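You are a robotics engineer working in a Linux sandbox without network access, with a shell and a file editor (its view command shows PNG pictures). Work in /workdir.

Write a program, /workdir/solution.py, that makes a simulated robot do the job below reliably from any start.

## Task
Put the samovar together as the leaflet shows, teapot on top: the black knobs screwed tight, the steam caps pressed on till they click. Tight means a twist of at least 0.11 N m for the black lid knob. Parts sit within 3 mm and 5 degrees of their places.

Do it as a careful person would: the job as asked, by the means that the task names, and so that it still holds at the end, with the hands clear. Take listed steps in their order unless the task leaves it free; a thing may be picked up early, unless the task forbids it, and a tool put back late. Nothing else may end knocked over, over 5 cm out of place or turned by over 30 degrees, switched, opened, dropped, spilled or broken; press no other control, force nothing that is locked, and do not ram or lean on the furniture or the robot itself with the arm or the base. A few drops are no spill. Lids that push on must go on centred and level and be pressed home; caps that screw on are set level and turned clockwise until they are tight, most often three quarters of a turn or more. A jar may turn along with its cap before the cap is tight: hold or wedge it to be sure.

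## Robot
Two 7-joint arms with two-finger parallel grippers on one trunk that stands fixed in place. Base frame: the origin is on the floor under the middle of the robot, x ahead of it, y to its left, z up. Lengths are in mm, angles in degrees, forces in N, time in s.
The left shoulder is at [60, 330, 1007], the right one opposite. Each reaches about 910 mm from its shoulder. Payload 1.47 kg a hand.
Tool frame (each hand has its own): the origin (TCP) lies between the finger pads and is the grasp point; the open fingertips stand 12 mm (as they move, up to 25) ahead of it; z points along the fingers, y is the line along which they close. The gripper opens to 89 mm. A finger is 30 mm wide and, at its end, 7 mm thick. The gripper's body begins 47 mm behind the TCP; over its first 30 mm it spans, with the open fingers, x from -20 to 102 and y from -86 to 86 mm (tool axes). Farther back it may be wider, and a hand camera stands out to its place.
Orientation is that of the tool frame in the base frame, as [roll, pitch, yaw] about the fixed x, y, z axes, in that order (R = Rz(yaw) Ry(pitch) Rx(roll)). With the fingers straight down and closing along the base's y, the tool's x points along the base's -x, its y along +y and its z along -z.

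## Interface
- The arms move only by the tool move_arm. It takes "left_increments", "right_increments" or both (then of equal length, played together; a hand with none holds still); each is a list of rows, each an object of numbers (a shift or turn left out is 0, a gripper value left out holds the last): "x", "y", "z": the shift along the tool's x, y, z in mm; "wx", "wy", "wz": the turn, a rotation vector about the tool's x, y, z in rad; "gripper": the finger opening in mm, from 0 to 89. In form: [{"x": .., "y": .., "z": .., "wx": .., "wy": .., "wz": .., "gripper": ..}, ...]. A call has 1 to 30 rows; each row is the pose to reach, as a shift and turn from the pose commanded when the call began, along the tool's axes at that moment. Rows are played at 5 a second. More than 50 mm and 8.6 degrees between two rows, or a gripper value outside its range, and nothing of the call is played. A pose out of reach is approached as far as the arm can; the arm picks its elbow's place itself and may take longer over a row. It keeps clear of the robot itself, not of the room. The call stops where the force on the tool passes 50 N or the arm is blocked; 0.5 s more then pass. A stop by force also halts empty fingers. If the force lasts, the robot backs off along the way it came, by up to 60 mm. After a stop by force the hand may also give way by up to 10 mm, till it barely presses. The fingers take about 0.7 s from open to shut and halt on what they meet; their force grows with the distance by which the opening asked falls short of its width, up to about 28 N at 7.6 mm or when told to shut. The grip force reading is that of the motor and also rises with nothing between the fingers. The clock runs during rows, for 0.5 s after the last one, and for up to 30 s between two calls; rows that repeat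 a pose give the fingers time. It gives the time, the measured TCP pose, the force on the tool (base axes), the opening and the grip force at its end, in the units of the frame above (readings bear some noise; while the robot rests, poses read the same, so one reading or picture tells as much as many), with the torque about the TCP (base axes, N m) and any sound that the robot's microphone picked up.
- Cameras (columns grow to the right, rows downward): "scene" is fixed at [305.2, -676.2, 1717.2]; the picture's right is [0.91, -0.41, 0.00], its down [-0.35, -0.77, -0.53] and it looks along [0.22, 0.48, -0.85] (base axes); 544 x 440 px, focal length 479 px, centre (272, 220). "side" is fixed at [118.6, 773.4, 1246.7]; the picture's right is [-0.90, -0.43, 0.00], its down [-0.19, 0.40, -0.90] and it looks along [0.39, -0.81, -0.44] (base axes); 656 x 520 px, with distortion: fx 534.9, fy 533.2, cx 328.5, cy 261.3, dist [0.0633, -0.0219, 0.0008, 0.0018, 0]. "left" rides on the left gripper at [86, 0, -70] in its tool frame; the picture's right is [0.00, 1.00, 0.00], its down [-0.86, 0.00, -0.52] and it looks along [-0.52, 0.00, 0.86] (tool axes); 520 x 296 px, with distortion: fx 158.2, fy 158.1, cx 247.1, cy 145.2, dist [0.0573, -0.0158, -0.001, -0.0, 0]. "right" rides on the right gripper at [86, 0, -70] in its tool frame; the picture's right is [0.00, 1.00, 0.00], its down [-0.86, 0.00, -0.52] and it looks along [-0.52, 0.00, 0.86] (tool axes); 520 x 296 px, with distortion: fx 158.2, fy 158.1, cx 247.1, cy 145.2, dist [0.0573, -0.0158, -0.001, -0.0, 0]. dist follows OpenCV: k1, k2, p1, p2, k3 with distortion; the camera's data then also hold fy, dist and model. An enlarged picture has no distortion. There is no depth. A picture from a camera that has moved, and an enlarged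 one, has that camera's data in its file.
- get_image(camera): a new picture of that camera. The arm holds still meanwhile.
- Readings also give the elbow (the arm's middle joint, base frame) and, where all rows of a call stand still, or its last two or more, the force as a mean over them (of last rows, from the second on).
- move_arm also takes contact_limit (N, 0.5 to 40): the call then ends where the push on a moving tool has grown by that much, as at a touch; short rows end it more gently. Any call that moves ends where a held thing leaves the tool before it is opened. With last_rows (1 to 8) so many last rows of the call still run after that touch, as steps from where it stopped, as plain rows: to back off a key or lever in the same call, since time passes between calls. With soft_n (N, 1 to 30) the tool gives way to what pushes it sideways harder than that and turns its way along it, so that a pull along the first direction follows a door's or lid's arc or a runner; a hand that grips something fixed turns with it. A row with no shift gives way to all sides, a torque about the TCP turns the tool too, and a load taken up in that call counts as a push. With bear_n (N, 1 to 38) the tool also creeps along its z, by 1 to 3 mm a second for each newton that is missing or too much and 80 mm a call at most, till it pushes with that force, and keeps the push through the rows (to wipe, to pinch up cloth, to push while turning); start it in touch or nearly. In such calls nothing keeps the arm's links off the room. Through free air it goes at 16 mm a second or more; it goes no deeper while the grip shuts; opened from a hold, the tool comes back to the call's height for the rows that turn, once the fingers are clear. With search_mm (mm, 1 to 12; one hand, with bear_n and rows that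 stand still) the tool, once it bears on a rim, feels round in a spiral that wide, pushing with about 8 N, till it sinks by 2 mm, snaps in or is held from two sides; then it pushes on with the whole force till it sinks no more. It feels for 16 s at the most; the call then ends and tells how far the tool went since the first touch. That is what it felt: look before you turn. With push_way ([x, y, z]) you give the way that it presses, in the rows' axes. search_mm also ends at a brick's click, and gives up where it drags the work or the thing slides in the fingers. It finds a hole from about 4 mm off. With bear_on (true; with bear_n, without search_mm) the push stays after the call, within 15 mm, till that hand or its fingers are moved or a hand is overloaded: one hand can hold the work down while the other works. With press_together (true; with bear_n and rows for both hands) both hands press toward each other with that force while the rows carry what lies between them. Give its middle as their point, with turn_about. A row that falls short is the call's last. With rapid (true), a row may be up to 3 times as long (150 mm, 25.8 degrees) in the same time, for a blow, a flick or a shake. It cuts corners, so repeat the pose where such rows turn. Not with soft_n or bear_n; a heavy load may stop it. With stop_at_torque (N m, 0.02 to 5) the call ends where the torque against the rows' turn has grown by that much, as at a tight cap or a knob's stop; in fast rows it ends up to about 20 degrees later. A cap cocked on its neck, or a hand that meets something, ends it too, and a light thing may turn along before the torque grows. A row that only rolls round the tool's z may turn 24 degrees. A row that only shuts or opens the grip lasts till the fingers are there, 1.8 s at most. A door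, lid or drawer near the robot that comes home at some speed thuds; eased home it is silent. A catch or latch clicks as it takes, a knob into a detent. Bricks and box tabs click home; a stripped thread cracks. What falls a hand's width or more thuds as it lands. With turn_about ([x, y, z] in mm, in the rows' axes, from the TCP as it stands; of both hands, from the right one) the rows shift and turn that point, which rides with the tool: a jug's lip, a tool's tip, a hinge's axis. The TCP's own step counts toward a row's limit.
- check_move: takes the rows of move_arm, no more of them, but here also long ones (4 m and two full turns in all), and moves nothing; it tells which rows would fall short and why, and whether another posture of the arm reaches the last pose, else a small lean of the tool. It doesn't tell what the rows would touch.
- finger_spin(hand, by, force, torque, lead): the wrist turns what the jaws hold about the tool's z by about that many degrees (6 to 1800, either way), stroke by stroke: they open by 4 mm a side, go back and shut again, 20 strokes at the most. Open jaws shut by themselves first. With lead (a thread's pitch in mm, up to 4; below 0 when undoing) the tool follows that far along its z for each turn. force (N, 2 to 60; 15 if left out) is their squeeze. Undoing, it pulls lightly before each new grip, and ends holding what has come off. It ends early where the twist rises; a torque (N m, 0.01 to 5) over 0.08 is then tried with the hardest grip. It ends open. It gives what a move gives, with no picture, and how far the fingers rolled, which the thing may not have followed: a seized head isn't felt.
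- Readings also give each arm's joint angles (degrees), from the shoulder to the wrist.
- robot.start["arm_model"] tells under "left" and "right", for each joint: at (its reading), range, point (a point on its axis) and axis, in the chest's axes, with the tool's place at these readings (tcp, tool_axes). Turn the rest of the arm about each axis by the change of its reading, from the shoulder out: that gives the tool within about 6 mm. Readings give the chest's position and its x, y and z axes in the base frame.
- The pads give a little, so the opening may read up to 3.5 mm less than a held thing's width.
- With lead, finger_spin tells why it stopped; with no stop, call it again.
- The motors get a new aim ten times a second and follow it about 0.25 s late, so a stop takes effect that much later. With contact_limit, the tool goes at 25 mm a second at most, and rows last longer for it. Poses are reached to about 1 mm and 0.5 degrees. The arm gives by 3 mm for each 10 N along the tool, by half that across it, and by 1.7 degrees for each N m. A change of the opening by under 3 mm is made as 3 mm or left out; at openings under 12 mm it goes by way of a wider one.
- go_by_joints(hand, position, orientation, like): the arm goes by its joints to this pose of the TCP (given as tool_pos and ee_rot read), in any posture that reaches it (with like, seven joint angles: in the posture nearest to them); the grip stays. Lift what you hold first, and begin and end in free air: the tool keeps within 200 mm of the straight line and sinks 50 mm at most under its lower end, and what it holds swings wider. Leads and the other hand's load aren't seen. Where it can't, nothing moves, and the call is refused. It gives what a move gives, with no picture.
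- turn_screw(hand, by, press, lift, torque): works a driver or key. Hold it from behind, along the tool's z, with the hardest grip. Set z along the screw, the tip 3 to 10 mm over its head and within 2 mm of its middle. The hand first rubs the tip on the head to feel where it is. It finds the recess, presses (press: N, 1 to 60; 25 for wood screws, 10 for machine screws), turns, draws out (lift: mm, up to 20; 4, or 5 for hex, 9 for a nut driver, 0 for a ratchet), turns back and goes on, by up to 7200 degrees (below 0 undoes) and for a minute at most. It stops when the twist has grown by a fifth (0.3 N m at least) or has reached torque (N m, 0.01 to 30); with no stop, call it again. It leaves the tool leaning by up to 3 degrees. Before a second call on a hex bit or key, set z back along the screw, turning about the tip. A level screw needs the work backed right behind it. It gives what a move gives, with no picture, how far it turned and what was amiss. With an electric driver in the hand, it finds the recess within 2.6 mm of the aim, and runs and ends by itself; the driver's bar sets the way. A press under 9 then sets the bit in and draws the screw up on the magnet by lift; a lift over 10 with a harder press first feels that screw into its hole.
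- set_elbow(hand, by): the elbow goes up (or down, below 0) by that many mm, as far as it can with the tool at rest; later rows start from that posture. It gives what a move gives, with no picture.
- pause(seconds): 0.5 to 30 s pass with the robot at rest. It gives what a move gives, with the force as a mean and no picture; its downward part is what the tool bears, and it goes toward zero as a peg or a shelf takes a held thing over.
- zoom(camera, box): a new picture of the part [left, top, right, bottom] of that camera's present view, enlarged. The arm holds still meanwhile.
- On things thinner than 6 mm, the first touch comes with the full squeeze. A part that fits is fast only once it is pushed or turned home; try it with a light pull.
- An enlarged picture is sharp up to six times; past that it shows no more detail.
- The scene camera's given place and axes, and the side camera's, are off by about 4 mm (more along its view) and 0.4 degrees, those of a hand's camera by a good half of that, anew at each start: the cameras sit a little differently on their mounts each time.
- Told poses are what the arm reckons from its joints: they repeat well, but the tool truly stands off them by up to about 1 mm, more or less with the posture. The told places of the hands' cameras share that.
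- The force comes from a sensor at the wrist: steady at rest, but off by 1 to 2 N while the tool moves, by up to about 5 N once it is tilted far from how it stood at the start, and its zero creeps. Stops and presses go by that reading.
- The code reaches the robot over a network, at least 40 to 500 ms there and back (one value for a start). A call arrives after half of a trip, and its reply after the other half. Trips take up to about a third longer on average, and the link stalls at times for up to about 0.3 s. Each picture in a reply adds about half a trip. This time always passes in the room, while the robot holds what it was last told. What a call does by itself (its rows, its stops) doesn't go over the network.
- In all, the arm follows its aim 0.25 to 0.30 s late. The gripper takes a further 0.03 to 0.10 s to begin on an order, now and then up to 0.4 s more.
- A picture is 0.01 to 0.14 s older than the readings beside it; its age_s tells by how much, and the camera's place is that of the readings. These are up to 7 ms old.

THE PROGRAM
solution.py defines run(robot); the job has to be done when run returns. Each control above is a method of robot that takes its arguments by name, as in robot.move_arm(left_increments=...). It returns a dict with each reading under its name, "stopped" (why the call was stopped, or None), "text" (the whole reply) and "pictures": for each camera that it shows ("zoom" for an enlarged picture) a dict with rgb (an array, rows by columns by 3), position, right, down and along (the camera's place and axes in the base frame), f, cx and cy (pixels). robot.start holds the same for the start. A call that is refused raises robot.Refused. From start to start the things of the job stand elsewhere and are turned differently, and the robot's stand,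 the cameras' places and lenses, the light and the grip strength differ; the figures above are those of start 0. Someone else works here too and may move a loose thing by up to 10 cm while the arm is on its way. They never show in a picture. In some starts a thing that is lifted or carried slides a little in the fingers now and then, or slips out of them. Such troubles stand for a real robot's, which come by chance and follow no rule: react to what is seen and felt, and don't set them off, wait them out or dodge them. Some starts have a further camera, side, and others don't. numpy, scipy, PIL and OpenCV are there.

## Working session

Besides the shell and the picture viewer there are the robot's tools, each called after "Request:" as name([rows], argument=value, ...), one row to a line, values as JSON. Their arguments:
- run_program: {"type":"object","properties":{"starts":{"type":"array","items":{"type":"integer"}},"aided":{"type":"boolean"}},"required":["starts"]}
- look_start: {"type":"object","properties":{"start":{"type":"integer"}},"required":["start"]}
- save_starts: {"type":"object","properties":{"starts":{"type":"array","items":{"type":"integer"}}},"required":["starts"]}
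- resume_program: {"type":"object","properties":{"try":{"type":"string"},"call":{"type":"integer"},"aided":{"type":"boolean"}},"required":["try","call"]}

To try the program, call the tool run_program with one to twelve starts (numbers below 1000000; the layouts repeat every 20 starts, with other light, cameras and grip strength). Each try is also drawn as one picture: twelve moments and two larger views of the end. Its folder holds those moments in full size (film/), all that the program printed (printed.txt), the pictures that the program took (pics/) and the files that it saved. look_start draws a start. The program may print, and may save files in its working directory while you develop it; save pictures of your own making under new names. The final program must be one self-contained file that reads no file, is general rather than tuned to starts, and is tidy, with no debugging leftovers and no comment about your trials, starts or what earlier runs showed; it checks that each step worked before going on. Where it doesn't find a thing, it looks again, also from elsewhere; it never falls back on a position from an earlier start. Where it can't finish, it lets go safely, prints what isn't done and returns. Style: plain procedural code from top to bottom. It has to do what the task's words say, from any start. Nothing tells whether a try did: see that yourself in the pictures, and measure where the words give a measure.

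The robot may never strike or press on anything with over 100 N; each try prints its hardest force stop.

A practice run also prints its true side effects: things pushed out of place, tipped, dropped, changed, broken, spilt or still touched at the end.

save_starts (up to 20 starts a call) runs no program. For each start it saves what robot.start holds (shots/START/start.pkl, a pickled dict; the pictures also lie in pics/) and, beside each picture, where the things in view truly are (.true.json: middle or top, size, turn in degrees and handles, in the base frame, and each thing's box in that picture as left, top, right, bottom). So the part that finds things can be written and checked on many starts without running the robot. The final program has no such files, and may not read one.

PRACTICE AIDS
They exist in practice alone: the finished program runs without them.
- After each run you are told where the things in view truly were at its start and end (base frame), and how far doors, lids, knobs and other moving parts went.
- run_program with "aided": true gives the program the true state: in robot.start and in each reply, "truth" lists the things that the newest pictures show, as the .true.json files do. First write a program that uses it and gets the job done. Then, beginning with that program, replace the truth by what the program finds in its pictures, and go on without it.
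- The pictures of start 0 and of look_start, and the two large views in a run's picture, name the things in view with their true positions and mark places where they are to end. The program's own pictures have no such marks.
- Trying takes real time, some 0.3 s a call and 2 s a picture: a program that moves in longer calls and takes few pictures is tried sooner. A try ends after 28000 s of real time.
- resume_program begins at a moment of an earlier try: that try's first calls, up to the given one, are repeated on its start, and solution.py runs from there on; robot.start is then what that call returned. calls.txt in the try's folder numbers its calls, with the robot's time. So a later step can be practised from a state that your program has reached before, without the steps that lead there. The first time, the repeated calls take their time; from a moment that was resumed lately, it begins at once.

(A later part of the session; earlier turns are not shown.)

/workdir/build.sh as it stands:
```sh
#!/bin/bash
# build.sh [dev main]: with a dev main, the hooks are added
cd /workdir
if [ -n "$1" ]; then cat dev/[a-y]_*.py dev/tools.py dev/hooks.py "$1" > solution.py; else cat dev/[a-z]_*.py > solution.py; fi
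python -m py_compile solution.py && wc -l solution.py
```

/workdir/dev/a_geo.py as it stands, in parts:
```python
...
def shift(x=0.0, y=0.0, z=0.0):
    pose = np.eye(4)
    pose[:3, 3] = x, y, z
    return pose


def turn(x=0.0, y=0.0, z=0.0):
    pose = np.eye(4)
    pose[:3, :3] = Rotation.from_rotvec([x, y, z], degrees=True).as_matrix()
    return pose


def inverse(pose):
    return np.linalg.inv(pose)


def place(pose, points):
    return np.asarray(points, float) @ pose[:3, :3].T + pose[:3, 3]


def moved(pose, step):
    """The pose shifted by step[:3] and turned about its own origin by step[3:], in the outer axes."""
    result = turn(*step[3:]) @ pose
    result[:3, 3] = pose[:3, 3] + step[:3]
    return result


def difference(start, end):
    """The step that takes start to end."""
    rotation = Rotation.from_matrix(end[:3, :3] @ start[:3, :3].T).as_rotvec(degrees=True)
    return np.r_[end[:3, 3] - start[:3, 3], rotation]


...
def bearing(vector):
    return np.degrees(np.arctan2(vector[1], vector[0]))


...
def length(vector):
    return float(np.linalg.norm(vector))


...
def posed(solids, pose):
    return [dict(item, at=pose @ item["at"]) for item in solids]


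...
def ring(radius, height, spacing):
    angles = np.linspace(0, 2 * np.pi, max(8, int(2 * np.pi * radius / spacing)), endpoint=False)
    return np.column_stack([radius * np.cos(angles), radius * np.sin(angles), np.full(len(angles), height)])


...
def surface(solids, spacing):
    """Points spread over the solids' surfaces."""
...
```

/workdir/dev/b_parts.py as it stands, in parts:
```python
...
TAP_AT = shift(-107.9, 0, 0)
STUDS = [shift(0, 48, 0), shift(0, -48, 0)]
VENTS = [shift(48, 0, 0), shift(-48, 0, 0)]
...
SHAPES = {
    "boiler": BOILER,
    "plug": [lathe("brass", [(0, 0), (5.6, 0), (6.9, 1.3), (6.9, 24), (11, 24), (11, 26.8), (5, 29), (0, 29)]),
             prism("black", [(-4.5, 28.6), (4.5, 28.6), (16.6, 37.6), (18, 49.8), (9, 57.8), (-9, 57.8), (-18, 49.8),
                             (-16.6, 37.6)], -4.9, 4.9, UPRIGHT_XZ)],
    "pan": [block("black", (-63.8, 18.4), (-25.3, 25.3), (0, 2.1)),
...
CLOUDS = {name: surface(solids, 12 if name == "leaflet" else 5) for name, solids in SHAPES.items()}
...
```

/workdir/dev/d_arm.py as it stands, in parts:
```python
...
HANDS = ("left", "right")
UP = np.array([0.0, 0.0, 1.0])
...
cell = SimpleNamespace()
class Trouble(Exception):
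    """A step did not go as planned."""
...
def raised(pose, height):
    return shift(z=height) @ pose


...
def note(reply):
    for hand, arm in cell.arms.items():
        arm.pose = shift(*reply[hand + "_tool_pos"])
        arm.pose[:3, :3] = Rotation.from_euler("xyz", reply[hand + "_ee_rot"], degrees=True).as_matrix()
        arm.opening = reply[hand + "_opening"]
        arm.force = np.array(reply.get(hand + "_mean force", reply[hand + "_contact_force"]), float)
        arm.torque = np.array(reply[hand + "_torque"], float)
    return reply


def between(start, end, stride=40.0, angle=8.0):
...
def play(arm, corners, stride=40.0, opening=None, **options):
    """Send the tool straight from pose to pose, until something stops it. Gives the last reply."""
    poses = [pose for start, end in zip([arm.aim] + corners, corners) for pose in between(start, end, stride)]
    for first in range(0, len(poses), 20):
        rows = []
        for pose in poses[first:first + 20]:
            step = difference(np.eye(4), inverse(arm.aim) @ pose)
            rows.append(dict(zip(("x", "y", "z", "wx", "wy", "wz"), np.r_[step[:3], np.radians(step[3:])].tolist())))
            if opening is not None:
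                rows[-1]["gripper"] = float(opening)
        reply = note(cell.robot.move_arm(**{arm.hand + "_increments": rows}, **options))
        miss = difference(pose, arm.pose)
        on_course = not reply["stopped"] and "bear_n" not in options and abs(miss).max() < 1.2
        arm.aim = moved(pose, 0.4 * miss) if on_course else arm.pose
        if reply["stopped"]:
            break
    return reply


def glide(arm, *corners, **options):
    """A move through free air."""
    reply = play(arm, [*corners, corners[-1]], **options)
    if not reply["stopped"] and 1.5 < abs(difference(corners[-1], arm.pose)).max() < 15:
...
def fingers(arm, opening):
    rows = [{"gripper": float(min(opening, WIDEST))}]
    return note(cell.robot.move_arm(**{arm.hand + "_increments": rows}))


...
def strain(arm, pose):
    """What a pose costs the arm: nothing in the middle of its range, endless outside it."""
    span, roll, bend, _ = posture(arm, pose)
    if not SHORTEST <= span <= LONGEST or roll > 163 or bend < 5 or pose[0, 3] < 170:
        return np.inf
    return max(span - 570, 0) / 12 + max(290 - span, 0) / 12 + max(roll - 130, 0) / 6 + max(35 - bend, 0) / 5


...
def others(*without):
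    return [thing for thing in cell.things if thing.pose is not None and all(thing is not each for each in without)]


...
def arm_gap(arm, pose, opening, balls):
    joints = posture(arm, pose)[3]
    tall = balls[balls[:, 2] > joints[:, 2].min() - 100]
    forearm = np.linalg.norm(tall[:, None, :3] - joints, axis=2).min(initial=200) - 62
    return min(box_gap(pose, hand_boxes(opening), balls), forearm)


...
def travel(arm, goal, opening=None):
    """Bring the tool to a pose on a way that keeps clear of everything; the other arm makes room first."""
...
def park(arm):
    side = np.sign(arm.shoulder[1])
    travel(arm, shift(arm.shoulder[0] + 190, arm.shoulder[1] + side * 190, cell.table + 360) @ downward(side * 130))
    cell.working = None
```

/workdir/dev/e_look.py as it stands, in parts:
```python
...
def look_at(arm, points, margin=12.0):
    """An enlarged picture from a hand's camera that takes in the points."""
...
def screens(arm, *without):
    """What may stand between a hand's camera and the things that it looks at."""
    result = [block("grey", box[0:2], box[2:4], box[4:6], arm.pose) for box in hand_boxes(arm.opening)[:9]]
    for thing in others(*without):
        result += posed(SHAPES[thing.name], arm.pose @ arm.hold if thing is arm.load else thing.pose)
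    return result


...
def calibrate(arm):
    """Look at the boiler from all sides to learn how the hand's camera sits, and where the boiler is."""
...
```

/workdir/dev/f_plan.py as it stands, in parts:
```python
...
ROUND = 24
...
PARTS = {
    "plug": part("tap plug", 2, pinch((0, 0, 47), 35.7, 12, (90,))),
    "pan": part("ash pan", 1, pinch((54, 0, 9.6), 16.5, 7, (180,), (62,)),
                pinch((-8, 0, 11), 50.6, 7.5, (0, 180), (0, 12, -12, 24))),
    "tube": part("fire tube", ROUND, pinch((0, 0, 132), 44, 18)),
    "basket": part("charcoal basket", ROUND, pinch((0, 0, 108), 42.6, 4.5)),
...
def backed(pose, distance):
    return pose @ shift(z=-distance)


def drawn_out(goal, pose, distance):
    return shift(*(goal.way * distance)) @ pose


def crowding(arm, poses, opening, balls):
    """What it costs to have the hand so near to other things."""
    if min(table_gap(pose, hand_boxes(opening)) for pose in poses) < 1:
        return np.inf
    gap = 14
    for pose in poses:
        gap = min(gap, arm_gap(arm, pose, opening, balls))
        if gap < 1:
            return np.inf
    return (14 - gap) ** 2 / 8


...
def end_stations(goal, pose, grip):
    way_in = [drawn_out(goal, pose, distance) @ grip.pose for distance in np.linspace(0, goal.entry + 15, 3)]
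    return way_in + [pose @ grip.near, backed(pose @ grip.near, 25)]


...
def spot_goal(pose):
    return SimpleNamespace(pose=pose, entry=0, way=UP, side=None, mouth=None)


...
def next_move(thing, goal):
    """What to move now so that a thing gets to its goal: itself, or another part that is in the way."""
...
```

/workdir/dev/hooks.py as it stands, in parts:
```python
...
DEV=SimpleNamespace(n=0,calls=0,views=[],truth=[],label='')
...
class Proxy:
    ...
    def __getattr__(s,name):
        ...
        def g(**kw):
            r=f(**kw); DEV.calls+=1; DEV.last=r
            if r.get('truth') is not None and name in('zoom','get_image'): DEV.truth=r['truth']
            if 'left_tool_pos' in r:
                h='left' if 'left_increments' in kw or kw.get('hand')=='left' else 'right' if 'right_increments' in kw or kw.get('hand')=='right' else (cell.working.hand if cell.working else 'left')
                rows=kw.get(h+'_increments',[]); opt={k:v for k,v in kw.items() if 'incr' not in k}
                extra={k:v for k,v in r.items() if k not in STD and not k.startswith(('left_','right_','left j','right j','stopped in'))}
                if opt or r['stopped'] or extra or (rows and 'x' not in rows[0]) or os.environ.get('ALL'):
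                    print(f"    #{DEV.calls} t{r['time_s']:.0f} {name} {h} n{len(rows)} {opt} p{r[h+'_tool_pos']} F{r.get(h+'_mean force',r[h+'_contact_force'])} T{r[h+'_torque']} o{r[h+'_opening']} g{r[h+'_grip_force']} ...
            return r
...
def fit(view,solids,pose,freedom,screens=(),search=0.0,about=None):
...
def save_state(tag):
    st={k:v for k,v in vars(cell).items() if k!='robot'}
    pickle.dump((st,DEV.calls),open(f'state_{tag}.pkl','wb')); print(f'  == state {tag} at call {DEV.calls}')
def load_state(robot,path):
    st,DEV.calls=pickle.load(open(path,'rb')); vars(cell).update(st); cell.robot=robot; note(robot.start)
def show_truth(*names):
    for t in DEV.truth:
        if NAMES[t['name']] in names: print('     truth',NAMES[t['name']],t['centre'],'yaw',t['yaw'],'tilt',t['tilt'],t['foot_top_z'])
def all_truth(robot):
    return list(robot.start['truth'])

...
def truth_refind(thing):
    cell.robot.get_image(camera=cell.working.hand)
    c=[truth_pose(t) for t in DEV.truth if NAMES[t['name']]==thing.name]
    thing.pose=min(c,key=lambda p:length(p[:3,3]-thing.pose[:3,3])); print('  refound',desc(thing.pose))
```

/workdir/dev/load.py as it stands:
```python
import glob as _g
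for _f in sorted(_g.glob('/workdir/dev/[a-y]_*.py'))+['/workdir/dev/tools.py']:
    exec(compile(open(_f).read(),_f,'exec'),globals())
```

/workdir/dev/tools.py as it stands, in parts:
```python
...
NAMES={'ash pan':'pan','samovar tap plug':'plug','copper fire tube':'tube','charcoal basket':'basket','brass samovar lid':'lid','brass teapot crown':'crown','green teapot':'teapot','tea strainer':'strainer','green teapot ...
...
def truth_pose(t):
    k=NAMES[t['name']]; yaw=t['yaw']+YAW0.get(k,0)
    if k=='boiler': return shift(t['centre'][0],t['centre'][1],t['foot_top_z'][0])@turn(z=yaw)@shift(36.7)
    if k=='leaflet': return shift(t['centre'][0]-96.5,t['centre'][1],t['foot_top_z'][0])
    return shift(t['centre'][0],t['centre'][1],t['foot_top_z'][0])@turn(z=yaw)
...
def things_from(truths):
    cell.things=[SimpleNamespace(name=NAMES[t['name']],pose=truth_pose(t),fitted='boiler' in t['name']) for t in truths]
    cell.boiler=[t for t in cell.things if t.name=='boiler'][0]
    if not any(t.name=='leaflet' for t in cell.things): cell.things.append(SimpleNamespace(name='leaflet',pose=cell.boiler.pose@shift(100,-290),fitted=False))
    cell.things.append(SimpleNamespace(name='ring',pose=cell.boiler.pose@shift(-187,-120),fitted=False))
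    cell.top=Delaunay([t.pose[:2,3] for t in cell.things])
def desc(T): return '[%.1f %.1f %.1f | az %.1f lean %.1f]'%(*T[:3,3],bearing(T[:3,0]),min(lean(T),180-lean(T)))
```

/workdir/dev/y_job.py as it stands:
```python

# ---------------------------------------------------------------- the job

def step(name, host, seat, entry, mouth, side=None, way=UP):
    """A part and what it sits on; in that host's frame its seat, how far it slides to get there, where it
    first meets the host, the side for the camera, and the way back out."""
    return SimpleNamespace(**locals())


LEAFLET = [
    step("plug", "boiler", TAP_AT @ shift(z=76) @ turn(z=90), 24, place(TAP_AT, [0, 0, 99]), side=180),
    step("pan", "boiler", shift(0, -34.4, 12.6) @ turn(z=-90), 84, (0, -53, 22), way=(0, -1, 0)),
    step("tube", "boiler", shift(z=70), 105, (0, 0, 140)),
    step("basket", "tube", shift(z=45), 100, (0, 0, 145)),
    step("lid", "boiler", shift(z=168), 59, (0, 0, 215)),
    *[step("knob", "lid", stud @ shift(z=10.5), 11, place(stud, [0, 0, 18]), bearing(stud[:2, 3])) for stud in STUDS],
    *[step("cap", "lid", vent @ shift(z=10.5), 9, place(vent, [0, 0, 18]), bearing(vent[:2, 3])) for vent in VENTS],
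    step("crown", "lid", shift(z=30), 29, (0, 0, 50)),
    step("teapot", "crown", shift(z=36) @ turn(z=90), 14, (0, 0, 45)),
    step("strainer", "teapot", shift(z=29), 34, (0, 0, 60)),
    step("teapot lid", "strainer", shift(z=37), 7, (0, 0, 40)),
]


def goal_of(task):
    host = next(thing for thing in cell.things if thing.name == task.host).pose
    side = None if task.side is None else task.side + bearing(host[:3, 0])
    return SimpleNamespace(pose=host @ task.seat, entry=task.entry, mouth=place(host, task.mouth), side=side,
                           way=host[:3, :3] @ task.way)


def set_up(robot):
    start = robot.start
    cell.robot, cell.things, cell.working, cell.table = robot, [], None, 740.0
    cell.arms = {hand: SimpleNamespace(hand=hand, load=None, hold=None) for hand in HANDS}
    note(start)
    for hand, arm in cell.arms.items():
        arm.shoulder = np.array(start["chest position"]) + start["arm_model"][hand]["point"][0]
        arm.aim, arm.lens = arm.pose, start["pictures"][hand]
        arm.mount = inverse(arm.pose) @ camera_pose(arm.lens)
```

```bash
cd /workdir && python - <<'E'
s=open('dev/d_arm.py').read()
s=s.replace('''        arm.torque = np.array(reply[hand + "_torque"], float)
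    return reply
''','''        arm.torque = np.array(reply[hand + "_torque"], float)
    cell.heard += str(reply.get("heard") or "")
    return reply
''')
s=s.replace('''        on_course = not reply["stopped"] and "bear_n" not in options and abs(miss).max() < 1.2
        arm.aim = moved(pose, 0.4 * miss) if on_course else arm.pose
        if reply["stopped"]:
            break
''','''        if reply["stopped"]:
            arm.aim = arm.pose
            break
        if "contact_limit" in options:
            arm.aim = pose
        else:
            arm.aim = moved(pose, 0.4 * miss) if abs(miss).max() < 1.2 else arm.pose
''')
open('dev/d_arm.py','w').write(s)

s=open('dev/f_plan.py').read()
s=s.replace('''    return way_in + [pose @ grip.near, backed(pose @ grip.near, 25)]
''','''    return way_in + [pose @ grip.near, backed(pose @ grip.near, 25), peeking(goal, way_in[-1])]
''')
s=s.replace('''def crowding(''','''def peeking(goal, tool):
    """The tool moved on past a goal, so that its camera sees that behind a wide load."""
    return shift(*(-goal.peek * tool[:2, 0] / length(tool[:2, 0]))) @ tool


def crowding(''')
s=s.replace("side=None, mouth=None)","side=None, peek=0)")
open('dev/f_plan.py','w').write(s)
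E
cat > dev/h_work.py <<'E'


# ---------------------------------------------------------------- taking and putting

NUDGES = ((0, 0), (0, 0), (1, 0), (-1, 0), (0, 1), (0, -1), (1.4, 1.4), (-1.4, -1.4), (1.4, -1.4), (-1.4, 1.4))


def locate(arm, thing):
    """Look closely at a loose thing and correct its pose. Tells whether it was there."""
    view = look_at(arm, place(thing.pose, CLOUDS[thing.name]), 16)
    spin = 0 if PARTS[thing.name].symmetry == ROUND else 4
    pose, share = fit(view, SHAPES[thing.name], thing.pose, (6, 6, 0.3, 0, 0, spin), screens(arm, thing), search=14)
    if share > 0.45:
        thing.pose = pose
    return share > 0.45


def check_hold(arm):
    """See how the load sits between the fingers."""
    name, pose = arm.load.name, arm.pose @ arm.hold
    view = look_at(arm, place(pose, CLOUDS[name]), 12)
    about = arm.pose @ shift(*place(arm.hold, arm.grip.contact))
    best, best_share = pose, 0.0
    for swing in (0, 8, -8, 18, -18):
        guess = about @ turn(y=swing) @ inverse(about) @ pose
        found, share = fit(view, SHAPES[name], guess, (2, 0.5, 2, 0.7, 4, 2), screens(arm, arm.load), 9, about)
        if share > best_share:
            best, best_share = found, share
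        if share > 0.58:
            break
    if best_share < 0.38:
        raise Trouble("it is not in the fingers as it should be")
    arm.hold = inverse(arm.pose) @ best


def pick_up(move):
    arm, thing, grip = move.arm, move.thing, move.grip
    thing.pose = move.start
    travel(arm, thing.pose @ grip.over, grip.wide)
    if not locate(arm, thing):
        thing.missing = True
        raise Trouble("it is not where it was")
    glide(arm, thing.pose @ grip.over, thing.pose @ grip.near)
    if play(arm, [thing.pose @ grip.pose] * 2, contact_limit=3)["stopped"]:
        raise Trouble("the fingers met something")
    fingers(arm, 0)
    if not -5 < arm.opening - grip.width < 2:
        raise Trouble("the fingers did not close on it")
    arm.load, arm.grip, arm.hold = thing, grip, inverse(arm.pose) @ thing.pose
    arm.hold[1, 3] -= place(arm.hold, grip.contact)[1]
    glide(arm, raised(arm.aim, 30))
    check_hold(arm)


def let_go(arm):
    arm.load.pose, grip = arm.pose @ arm.hold, arm.grip
    fingers(arm, grip.slack)
    arm.load = None
    glide(arm, backed(arm.aim, length(grip.near[:3, 3] - grip.pose[:3, 3]) + 25))


def set_down(arm, pose):
    travel(arm, raised(pose, 22) @ inverse(arm.hold))
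    check_hold(arm)
    glide(arm, raised(pose, 8) @ inverse(arm.hold))
    play(arm, [raised(pose, -5) @ inverse(arm.hold)], 5, contact_limit=2)
    thing = arm.load
    let_go(arm)
    thing.pose = shift(*thing.pose[:2, 3], cell.table) @ turn(z=bearing(thing.pose[:3, 0]))


def sight(arm, goal):
    """Look at the parts that are to take the load and correct their poses. Gives the correction."""
    guides = [thing for thing in cell.things if thing.fitted and thing.name in goal.guides]
    about = shift(*goal.mouth)
    solids = [item for thing in guides for item in posed(SHAPES[thing.name], inverse(about) @ thing.pose)]
    view = look_at(arm, place(about, ring(goal.span, 0, 10)), 6)
    spin = 3 if "lid" in goal.guides else 0
    pose, share = fit(view, solids, about, (2, 2, 0.6, 0, 0, spin), screens(arm, *guides), search=5)
    if share < 0.35:
        raise Trouble("the samovar is not where it was")
    drift = pose @ inverse(about)
    for thing in guides:
        thing.pose = raised(drift @ thing.pose, -drift[2, 3])
    goal.mouth = np.r_[pose[:2, 3], goal.mouth[2]]
    return drift


def shortfall(arm, goal, seat):
    """How far the load still is from home."""
    return ((arm.pose @ arm.hold)[:3, 3] - seat[:3, 3]) @ goal.way


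def slide_home(arm, goal, seat):
    """Line the load up before its seat and slide it in; where it catches, look again and try a little to the side.
    Gives the seat as it was seen."""
    def tool(distance, aside=(0, 0)):
        across = np.column_stack([(1, 0, 0), np.cross(goal.way, (1, 0, 0))]) @ aside
        return shift(*across) @ drawn_out(goal, seat, distance) @ inverse(arm.hold)

    height = seat[2, 3]
    travel(arm, peeking(goal, tool(goal.entry + 15)))
    for nudge in NUDGES:
        seat = sight(arm, goal) @ raised(seat, height - seat[2, 3])
        if goal.peek:
            glide(arm, tool(goal.entry + 15))
        check_hold(arm)
        glide(arm, tool(goal.entry + 8, nudge), tool(goal.entry + 3, nudge))
        for force in (4, 8):
            play(arm, [tool(-6, nudge)], 8, contact_limit=force)
            if abs(shortfall(arm, goal, seat) - goal.proud) > 1.5:
                check_hold(arm)
            print('   shortfall %.1f'%shortfall(arm, goal, seat), nudge, force)
            if shortfall(arm, goal, seat) < goal.proud + 1.8:
                return seat
            if shortfall(arm, goal, seat) > goal.entry - 4:
                break
        clear = drawn_out(goal, arm.aim, goal.entry + 15 - shortfall(arm, goal, seat))
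        glide(arm, clear, peeking(goal, clear))
    raise Trouble("it does not slide home")


def inspect(arm, thing, seat):
    """See that a part sits as it should now that the fingers are off it."""
    view = look_at(arm, place(seat, CLOUDS[thing.name]))
    spin = 0 if PARTS[thing.name].symmetry == ROUND else 3
    pose, share = fit(view, SHAPES[thing.name], seat, (2, 2, 1.5, 1, 1, spin), screens(arm, thing), search=5)
    error = difference(seat, pose)
    thing.pose = moved(seat, error * [1, 1, 0, 0, 0, 1])
    if share < 0.35 or length(error[:3]) > 3 or length(error[3:]) > 4:
        thing.missing = share < 0.35
        raise Trouble("it does not sit right")
E
cat > dev/i_fasten.py <<'E'


# ---------------------------------------------------------------- screwing and pressing

TIGHT = 0.16
PITCH = 1.0


def swung(pose, point, angle):
    """The pose turned about the upright axis through a point."""
    return shift(*point) @ turn(z=angle) @ shift(*-point) @ pose


def swing_room(arm, point, sense):
    """How far the hand can swing round a knob one way before the fingers get near the chimney."""
    cloud = np.vstack([place(thing.pose, surface(SHAPES[thing.name], 2)) for thing in others() if thing.fitted])
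    near = cloud[np.linalg.norm(cloud - point, axis=1) < 110]
    balls = np.column_stack([near, np.zeros(len(near))])
    for angle in range(4, 68, 4):
        poses = [raised(swung(arm.aim, point, sense * angle), height) for height in (0, -3)]
        if any(strain(arm, pose) == np.inf or arm_gap(arm, pose, opening, balls) < 2
               for pose in poses for opening in (arm.grip.width, arm.grip.slack)):
            break
    return sense * (angle - 4)


def screw_tight(arm):
    """Turn the knob in the fingers clockwise, stroke by stroke, until the wrist feels that it is tight."""
    def stroke(start, end, press):
        angles = np.linspace(start, end, int(abs(end - start) / 8) + 2)[1:]
        depths = press + (turned + (start - angles).clip(0)) * PITCH / 360
        return [swung(raised(middle, -depth), point, each) for each, depth in zip(angles, depths)]

    middle, point = arm.pose, (arm.pose @ arm.hold)[:3, 3]
    first, last = swing_room(arm, point, 1), swing_room(arm, point, -1)
    angle, turned, snug, unloaded = 0.0, 0.0, False, arm.torque[2]
    while turned < 1500 and first - last > 10:
        if angle - last < 2:
            fingers(arm, arm.grip.slack)
            glide(arm, *stroke(angle, first, 0))
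            angle, unloaded = first, arm.torque[2]
            fingers(arm, 0)
            if abs(arm.opening - arm.grip.width) > 4:
                raise Trouble("it left the fingers")
        if snug:
            play(arm, stroke(angle, angle - 3, 0) * 2)
        else:
            snug = bool(play(arm, stroke(angle, last, 0.4), stop_at_torque=0.05)["stopped"])
        now = difference(middle, arm.pose)[5]
        angle, turned = now, turned + angle - now
        if snug: print('   turned %.0f angle %.0f'%(turned,angle),first,last,arm.pose[:3,3],arm.force,arm.torque,unloaded)
        if arm.torque[2] - unloaded >= TIGHT:
            arm.hold = inverse(arm.pose) @ shift(*point[:2], point[2] - turned * PITCH / 360) @ turn(z=now)
            return
    raise Trouble("it does not get tight")


def square_lid(arm, goal):
    """Tightening a knob turns the lid a little: lead it back by that knob."""
    lid = fitted("lid")
    square = shift(*lid.pose[:3, 3]) @ turn(z=bearing(cell.boiler.pose[:3, 0]))
    for _ in range(3):
        fingers(arm, arm.grip.slack)
        sight(arm, goal)
        back = square @ inverse(lid.pose)
        if abs(bearing(back[:3, 0])) < 1.2:
            return
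        fingers(arm, 0)
        play(arm, [back @ arm.aim] * 3)
        for thing in cell.things:
            if thing.fitted and thing.name in goal.guides:
                thing.pose = back @ thing.pose


def press_on(arm, seat):
    """Press the cap in the fingers home; failing that, press it with the shut fingertips."""
    play(arm, [raised(seat, -9) @ inverse(arm.hold)], 1.5, contact_limit=24)
    play(arm, [raised(arm.pose, 1)])
E
python - <<'E'
s=open('/workdir/dev/y_job.py').read()
a=s.index('def set_up')
s='''

# ---------------------------------------------------------------- the job

def step(name, host, seat, entry, guides, mouth, span, side=None, way=UP, peek=0, proud=0):
    """A part and what it sits on. In that host's frame: its seat, how far it slides to get there, the parts that
    lead it in, where and how widely to look at those, the side for the camera and the way back out; then how far
    to move on to see past it, and how far it stands proud until it is fastened."""
    return SimpleNamespace(**locals())


ON_LID, CHIMNEY = ("lid", "knob", "cap"), ("tube", "basket")
LEAFLET = [
    step("plug", "boiler", TAP_AT @ shift(z=75.6) @ turn(z=90), 24, ("boiler",), (-108, 0, 95), 30, side=180),
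    step("pan", "boiler", shift(0, -34.4, 13.2) @ turn(z=-90), 84, ("boiler",), (0, -53, 22), 40, way=(0, -1, 0)),
    step("tube", "boiler", shift(z=70), 105, ("boiler",), (0, 0, 140), 50),
    step("basket", "tube", shift(z=45), 100, ("tube",), (0, 0, 145), 30),
    step("lid", "boiler", shift(z=168), 59, CHIMNEY, (0, 0, 227), 28, peek=75),
    *[step("knob", "lid", stud @ shift(z=10.5), 11, ON_LID, (0, 0, 15), 66, bearing(stud[:2, 3]), proud=3.8)
      for stud in STUDS],
    *[step("cap", "lid", vent @ shift(z=10.5), 9, ON_LID, (0, 0, 15), 66, bearing(vent[:2, 3]), proud=3.5)
      for vent in VENTS],
    step("crown", "lid", shift(z=30), 29, CHIMNEY, (0, 0, 55), 28, peek=35),
    step("teapot", "crown", shift(z=36) @ turn(z=90), 14, ("crown",), (0, 0, 45), 45),
    step("strainer", "teapot", shift(z=29), 34, ("teapot",), (0, 0, 55), 42),
    step("teapot lid", "strainer", shift(z=37), 7, ("teapot", "strainer"), (0, 0, 35), 42),
]


def fitted(name):
    return next(thing for thing in cell.things if thing.name == name and thing.fitted)


def goal_of(task):
    """A step in the base frame."""
    host = fitted(task.host).pose
    goal = SimpleNamespace(**vars(task))
    goal.pose, goal.mouth, goal.way = host @ task.seat, place(host, task.mouth), host[:3, :3] @ task.way
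    if task.name == "lid":
        goal.pose[:2, 3] = goal.mouth[:2] = fitted("tube").pose[:2, 3]
    if task.name == "teapot":
        goal.pose[:3, :3] = (cell.boiler.pose @ task.seat)[:3, :3]
    if task.side is not None:
        goal.side = task.side + bearing(host[:3, 0])
    return goal


def mount_part(move):
    """Put the part in the fingers in its place and fasten it."""
    arm, thing, goal = move.arm, move.thing, move.goal
    cell.heard = ""
    seat = slide_home(arm, goal, move.end)
    if thing.name == "knob":
        screw_tight(arm)
        thing.pose, thing.fitted = seat, True
        arm.hold = inverse(arm.pose) @ seat
        square_lid(arm, goal)
        seat = thing.pose
    if thing.name == "cap":
        press_on(arm, seat)
        print('   heard', cell.heard)
    let_go(arm)
    inspect(arm, thing, seat)
    thing.fitted = True


'''+s[a:].replace('cell.robot, cell.things, cell.working, cell.table = robot, [], None, 740.0','cell.robot, cell.things, cell.working, cell.table, cell.heard = robot, [], None, 740.0, ""')
open('/workdir/dev/y_job.py','w').write(s)
s=open('/workdir/dev/tools.py').read()
s=s.replace("fitted='boiler' in t['name'])","missing=False,fitted='boiler' in t['name'])")
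open('/workdir/dev/tools.py','w').write(s)
s=open('/workdir/dev/hooks.py').read()
s=s.replace("vars(cell).update(st); cell.robot=robot; note","vars(cell).update(st); cell.robot=robot; cell.heard=''; note")
s=s.replace("if opt or r['stopped'] or extra or (rows and 'x' not in rows[0]) or os.environ.get('ALL'):","if set(opt)-{'stop_at_torque'} or r['stopped'] or extra or (rows and 'x' not in rows[0] and sys._getframe(2).f_code.co_name!='screw_tight'):")
open('/workdir/dev/hooks.py','w').write(s)
E
cat > test/m5.py <<'E'
import traceback
FROM=None
def run(robot):
    robot=Proxy(robot); t0=time.time()
    try:
        if FROM: load_state(robot,FROM[0]); first=FROM[1]
        else:
            first=0; set_up(robot); things_from(all_truth(robot)); print([t.name for t in cell.things])
            cell.working=cell.arms['left']
            for h in ('right','left'):
                m=cell.arms[h].mount; calibrate(cell.arms[h]); print('calibrated',h,difference(m,cell.arms[h].mount),desc(cell.boiler.pose))
            save_state('cal')
        for i,task in list(enumerate(LEAFLET))[first:]:
            try:
                for attempt in range(8):
                    c=[t for t in cell.things if t.name==task.name and not t.fitted]
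                    if not c:
                        for h in HANDS:
                            robot.get_image(camera=h); c+=[SimpleNamespace(name=task.name,pose=truth_pose(t),fitted=False,missing=False) for t in DEV.truth if NAMES[t['name']]==task.name and t['foot_top_z'][0]<745]
                        if not c: raise Trouble('unseen')
                        cell.things.append(c[0])
                    thing=c[0]; goal=goal_of(task); move=next_move(thing,goal); DEV.label=move.thing.name; arm=move.arm
                    print('STEP',i,move.thing.name,arm.hand,desc(move.start@move.grip.pose),desc(move.end@move.grip.pose),'real %.0f'%(time.time()-t0))
                    try:
                        pick_up(move)
                        if move.goal is goal: mount_part(move); show_truth(task.name,'lid'); break
                        set_down(arm,move.end)
                    except Trouble as e:
                        print('TROUBLE',e); save_state(f'{i}t{attempt}')
                        robot.pause(seconds=1); v=robot.get_image(camera=arm.hand); show_truth(move.thing.name)
                        if 'where it was' in str(e) and not arm.load: truth_refind(move.thing); continue
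                        robot.get_image(camera='scene'); show_truth(move.thing.name)
                        if arm.load and arm.opening>5: raise
                        arm.load=None; glide(arm,raised(arm.aim,40),opening=60); truth_refind(move.thing)
                        if abs(move.thing.pose[2,3]-740)>2 or [t for t in DEV.truth if NAMES[t['name']]==move.thing.name and t['tilt']>5]: raise
            except Trouble as e:
                print('SKIP',task.name,e)
                if cell.working.load or task.name not in('pan','plug','knob','cap'): raise
            save_state(i)
        park(cell.working); print('ALL DONE real %.0f'%(time.time()-t0))
    except Exception: traceback.print_exc(file=sys.stdout)
    pickle.dump(DEV.views,open('views.pkl','wb'))
E
./build.sh test/m5.py
```

```text
1421 solution.py
```

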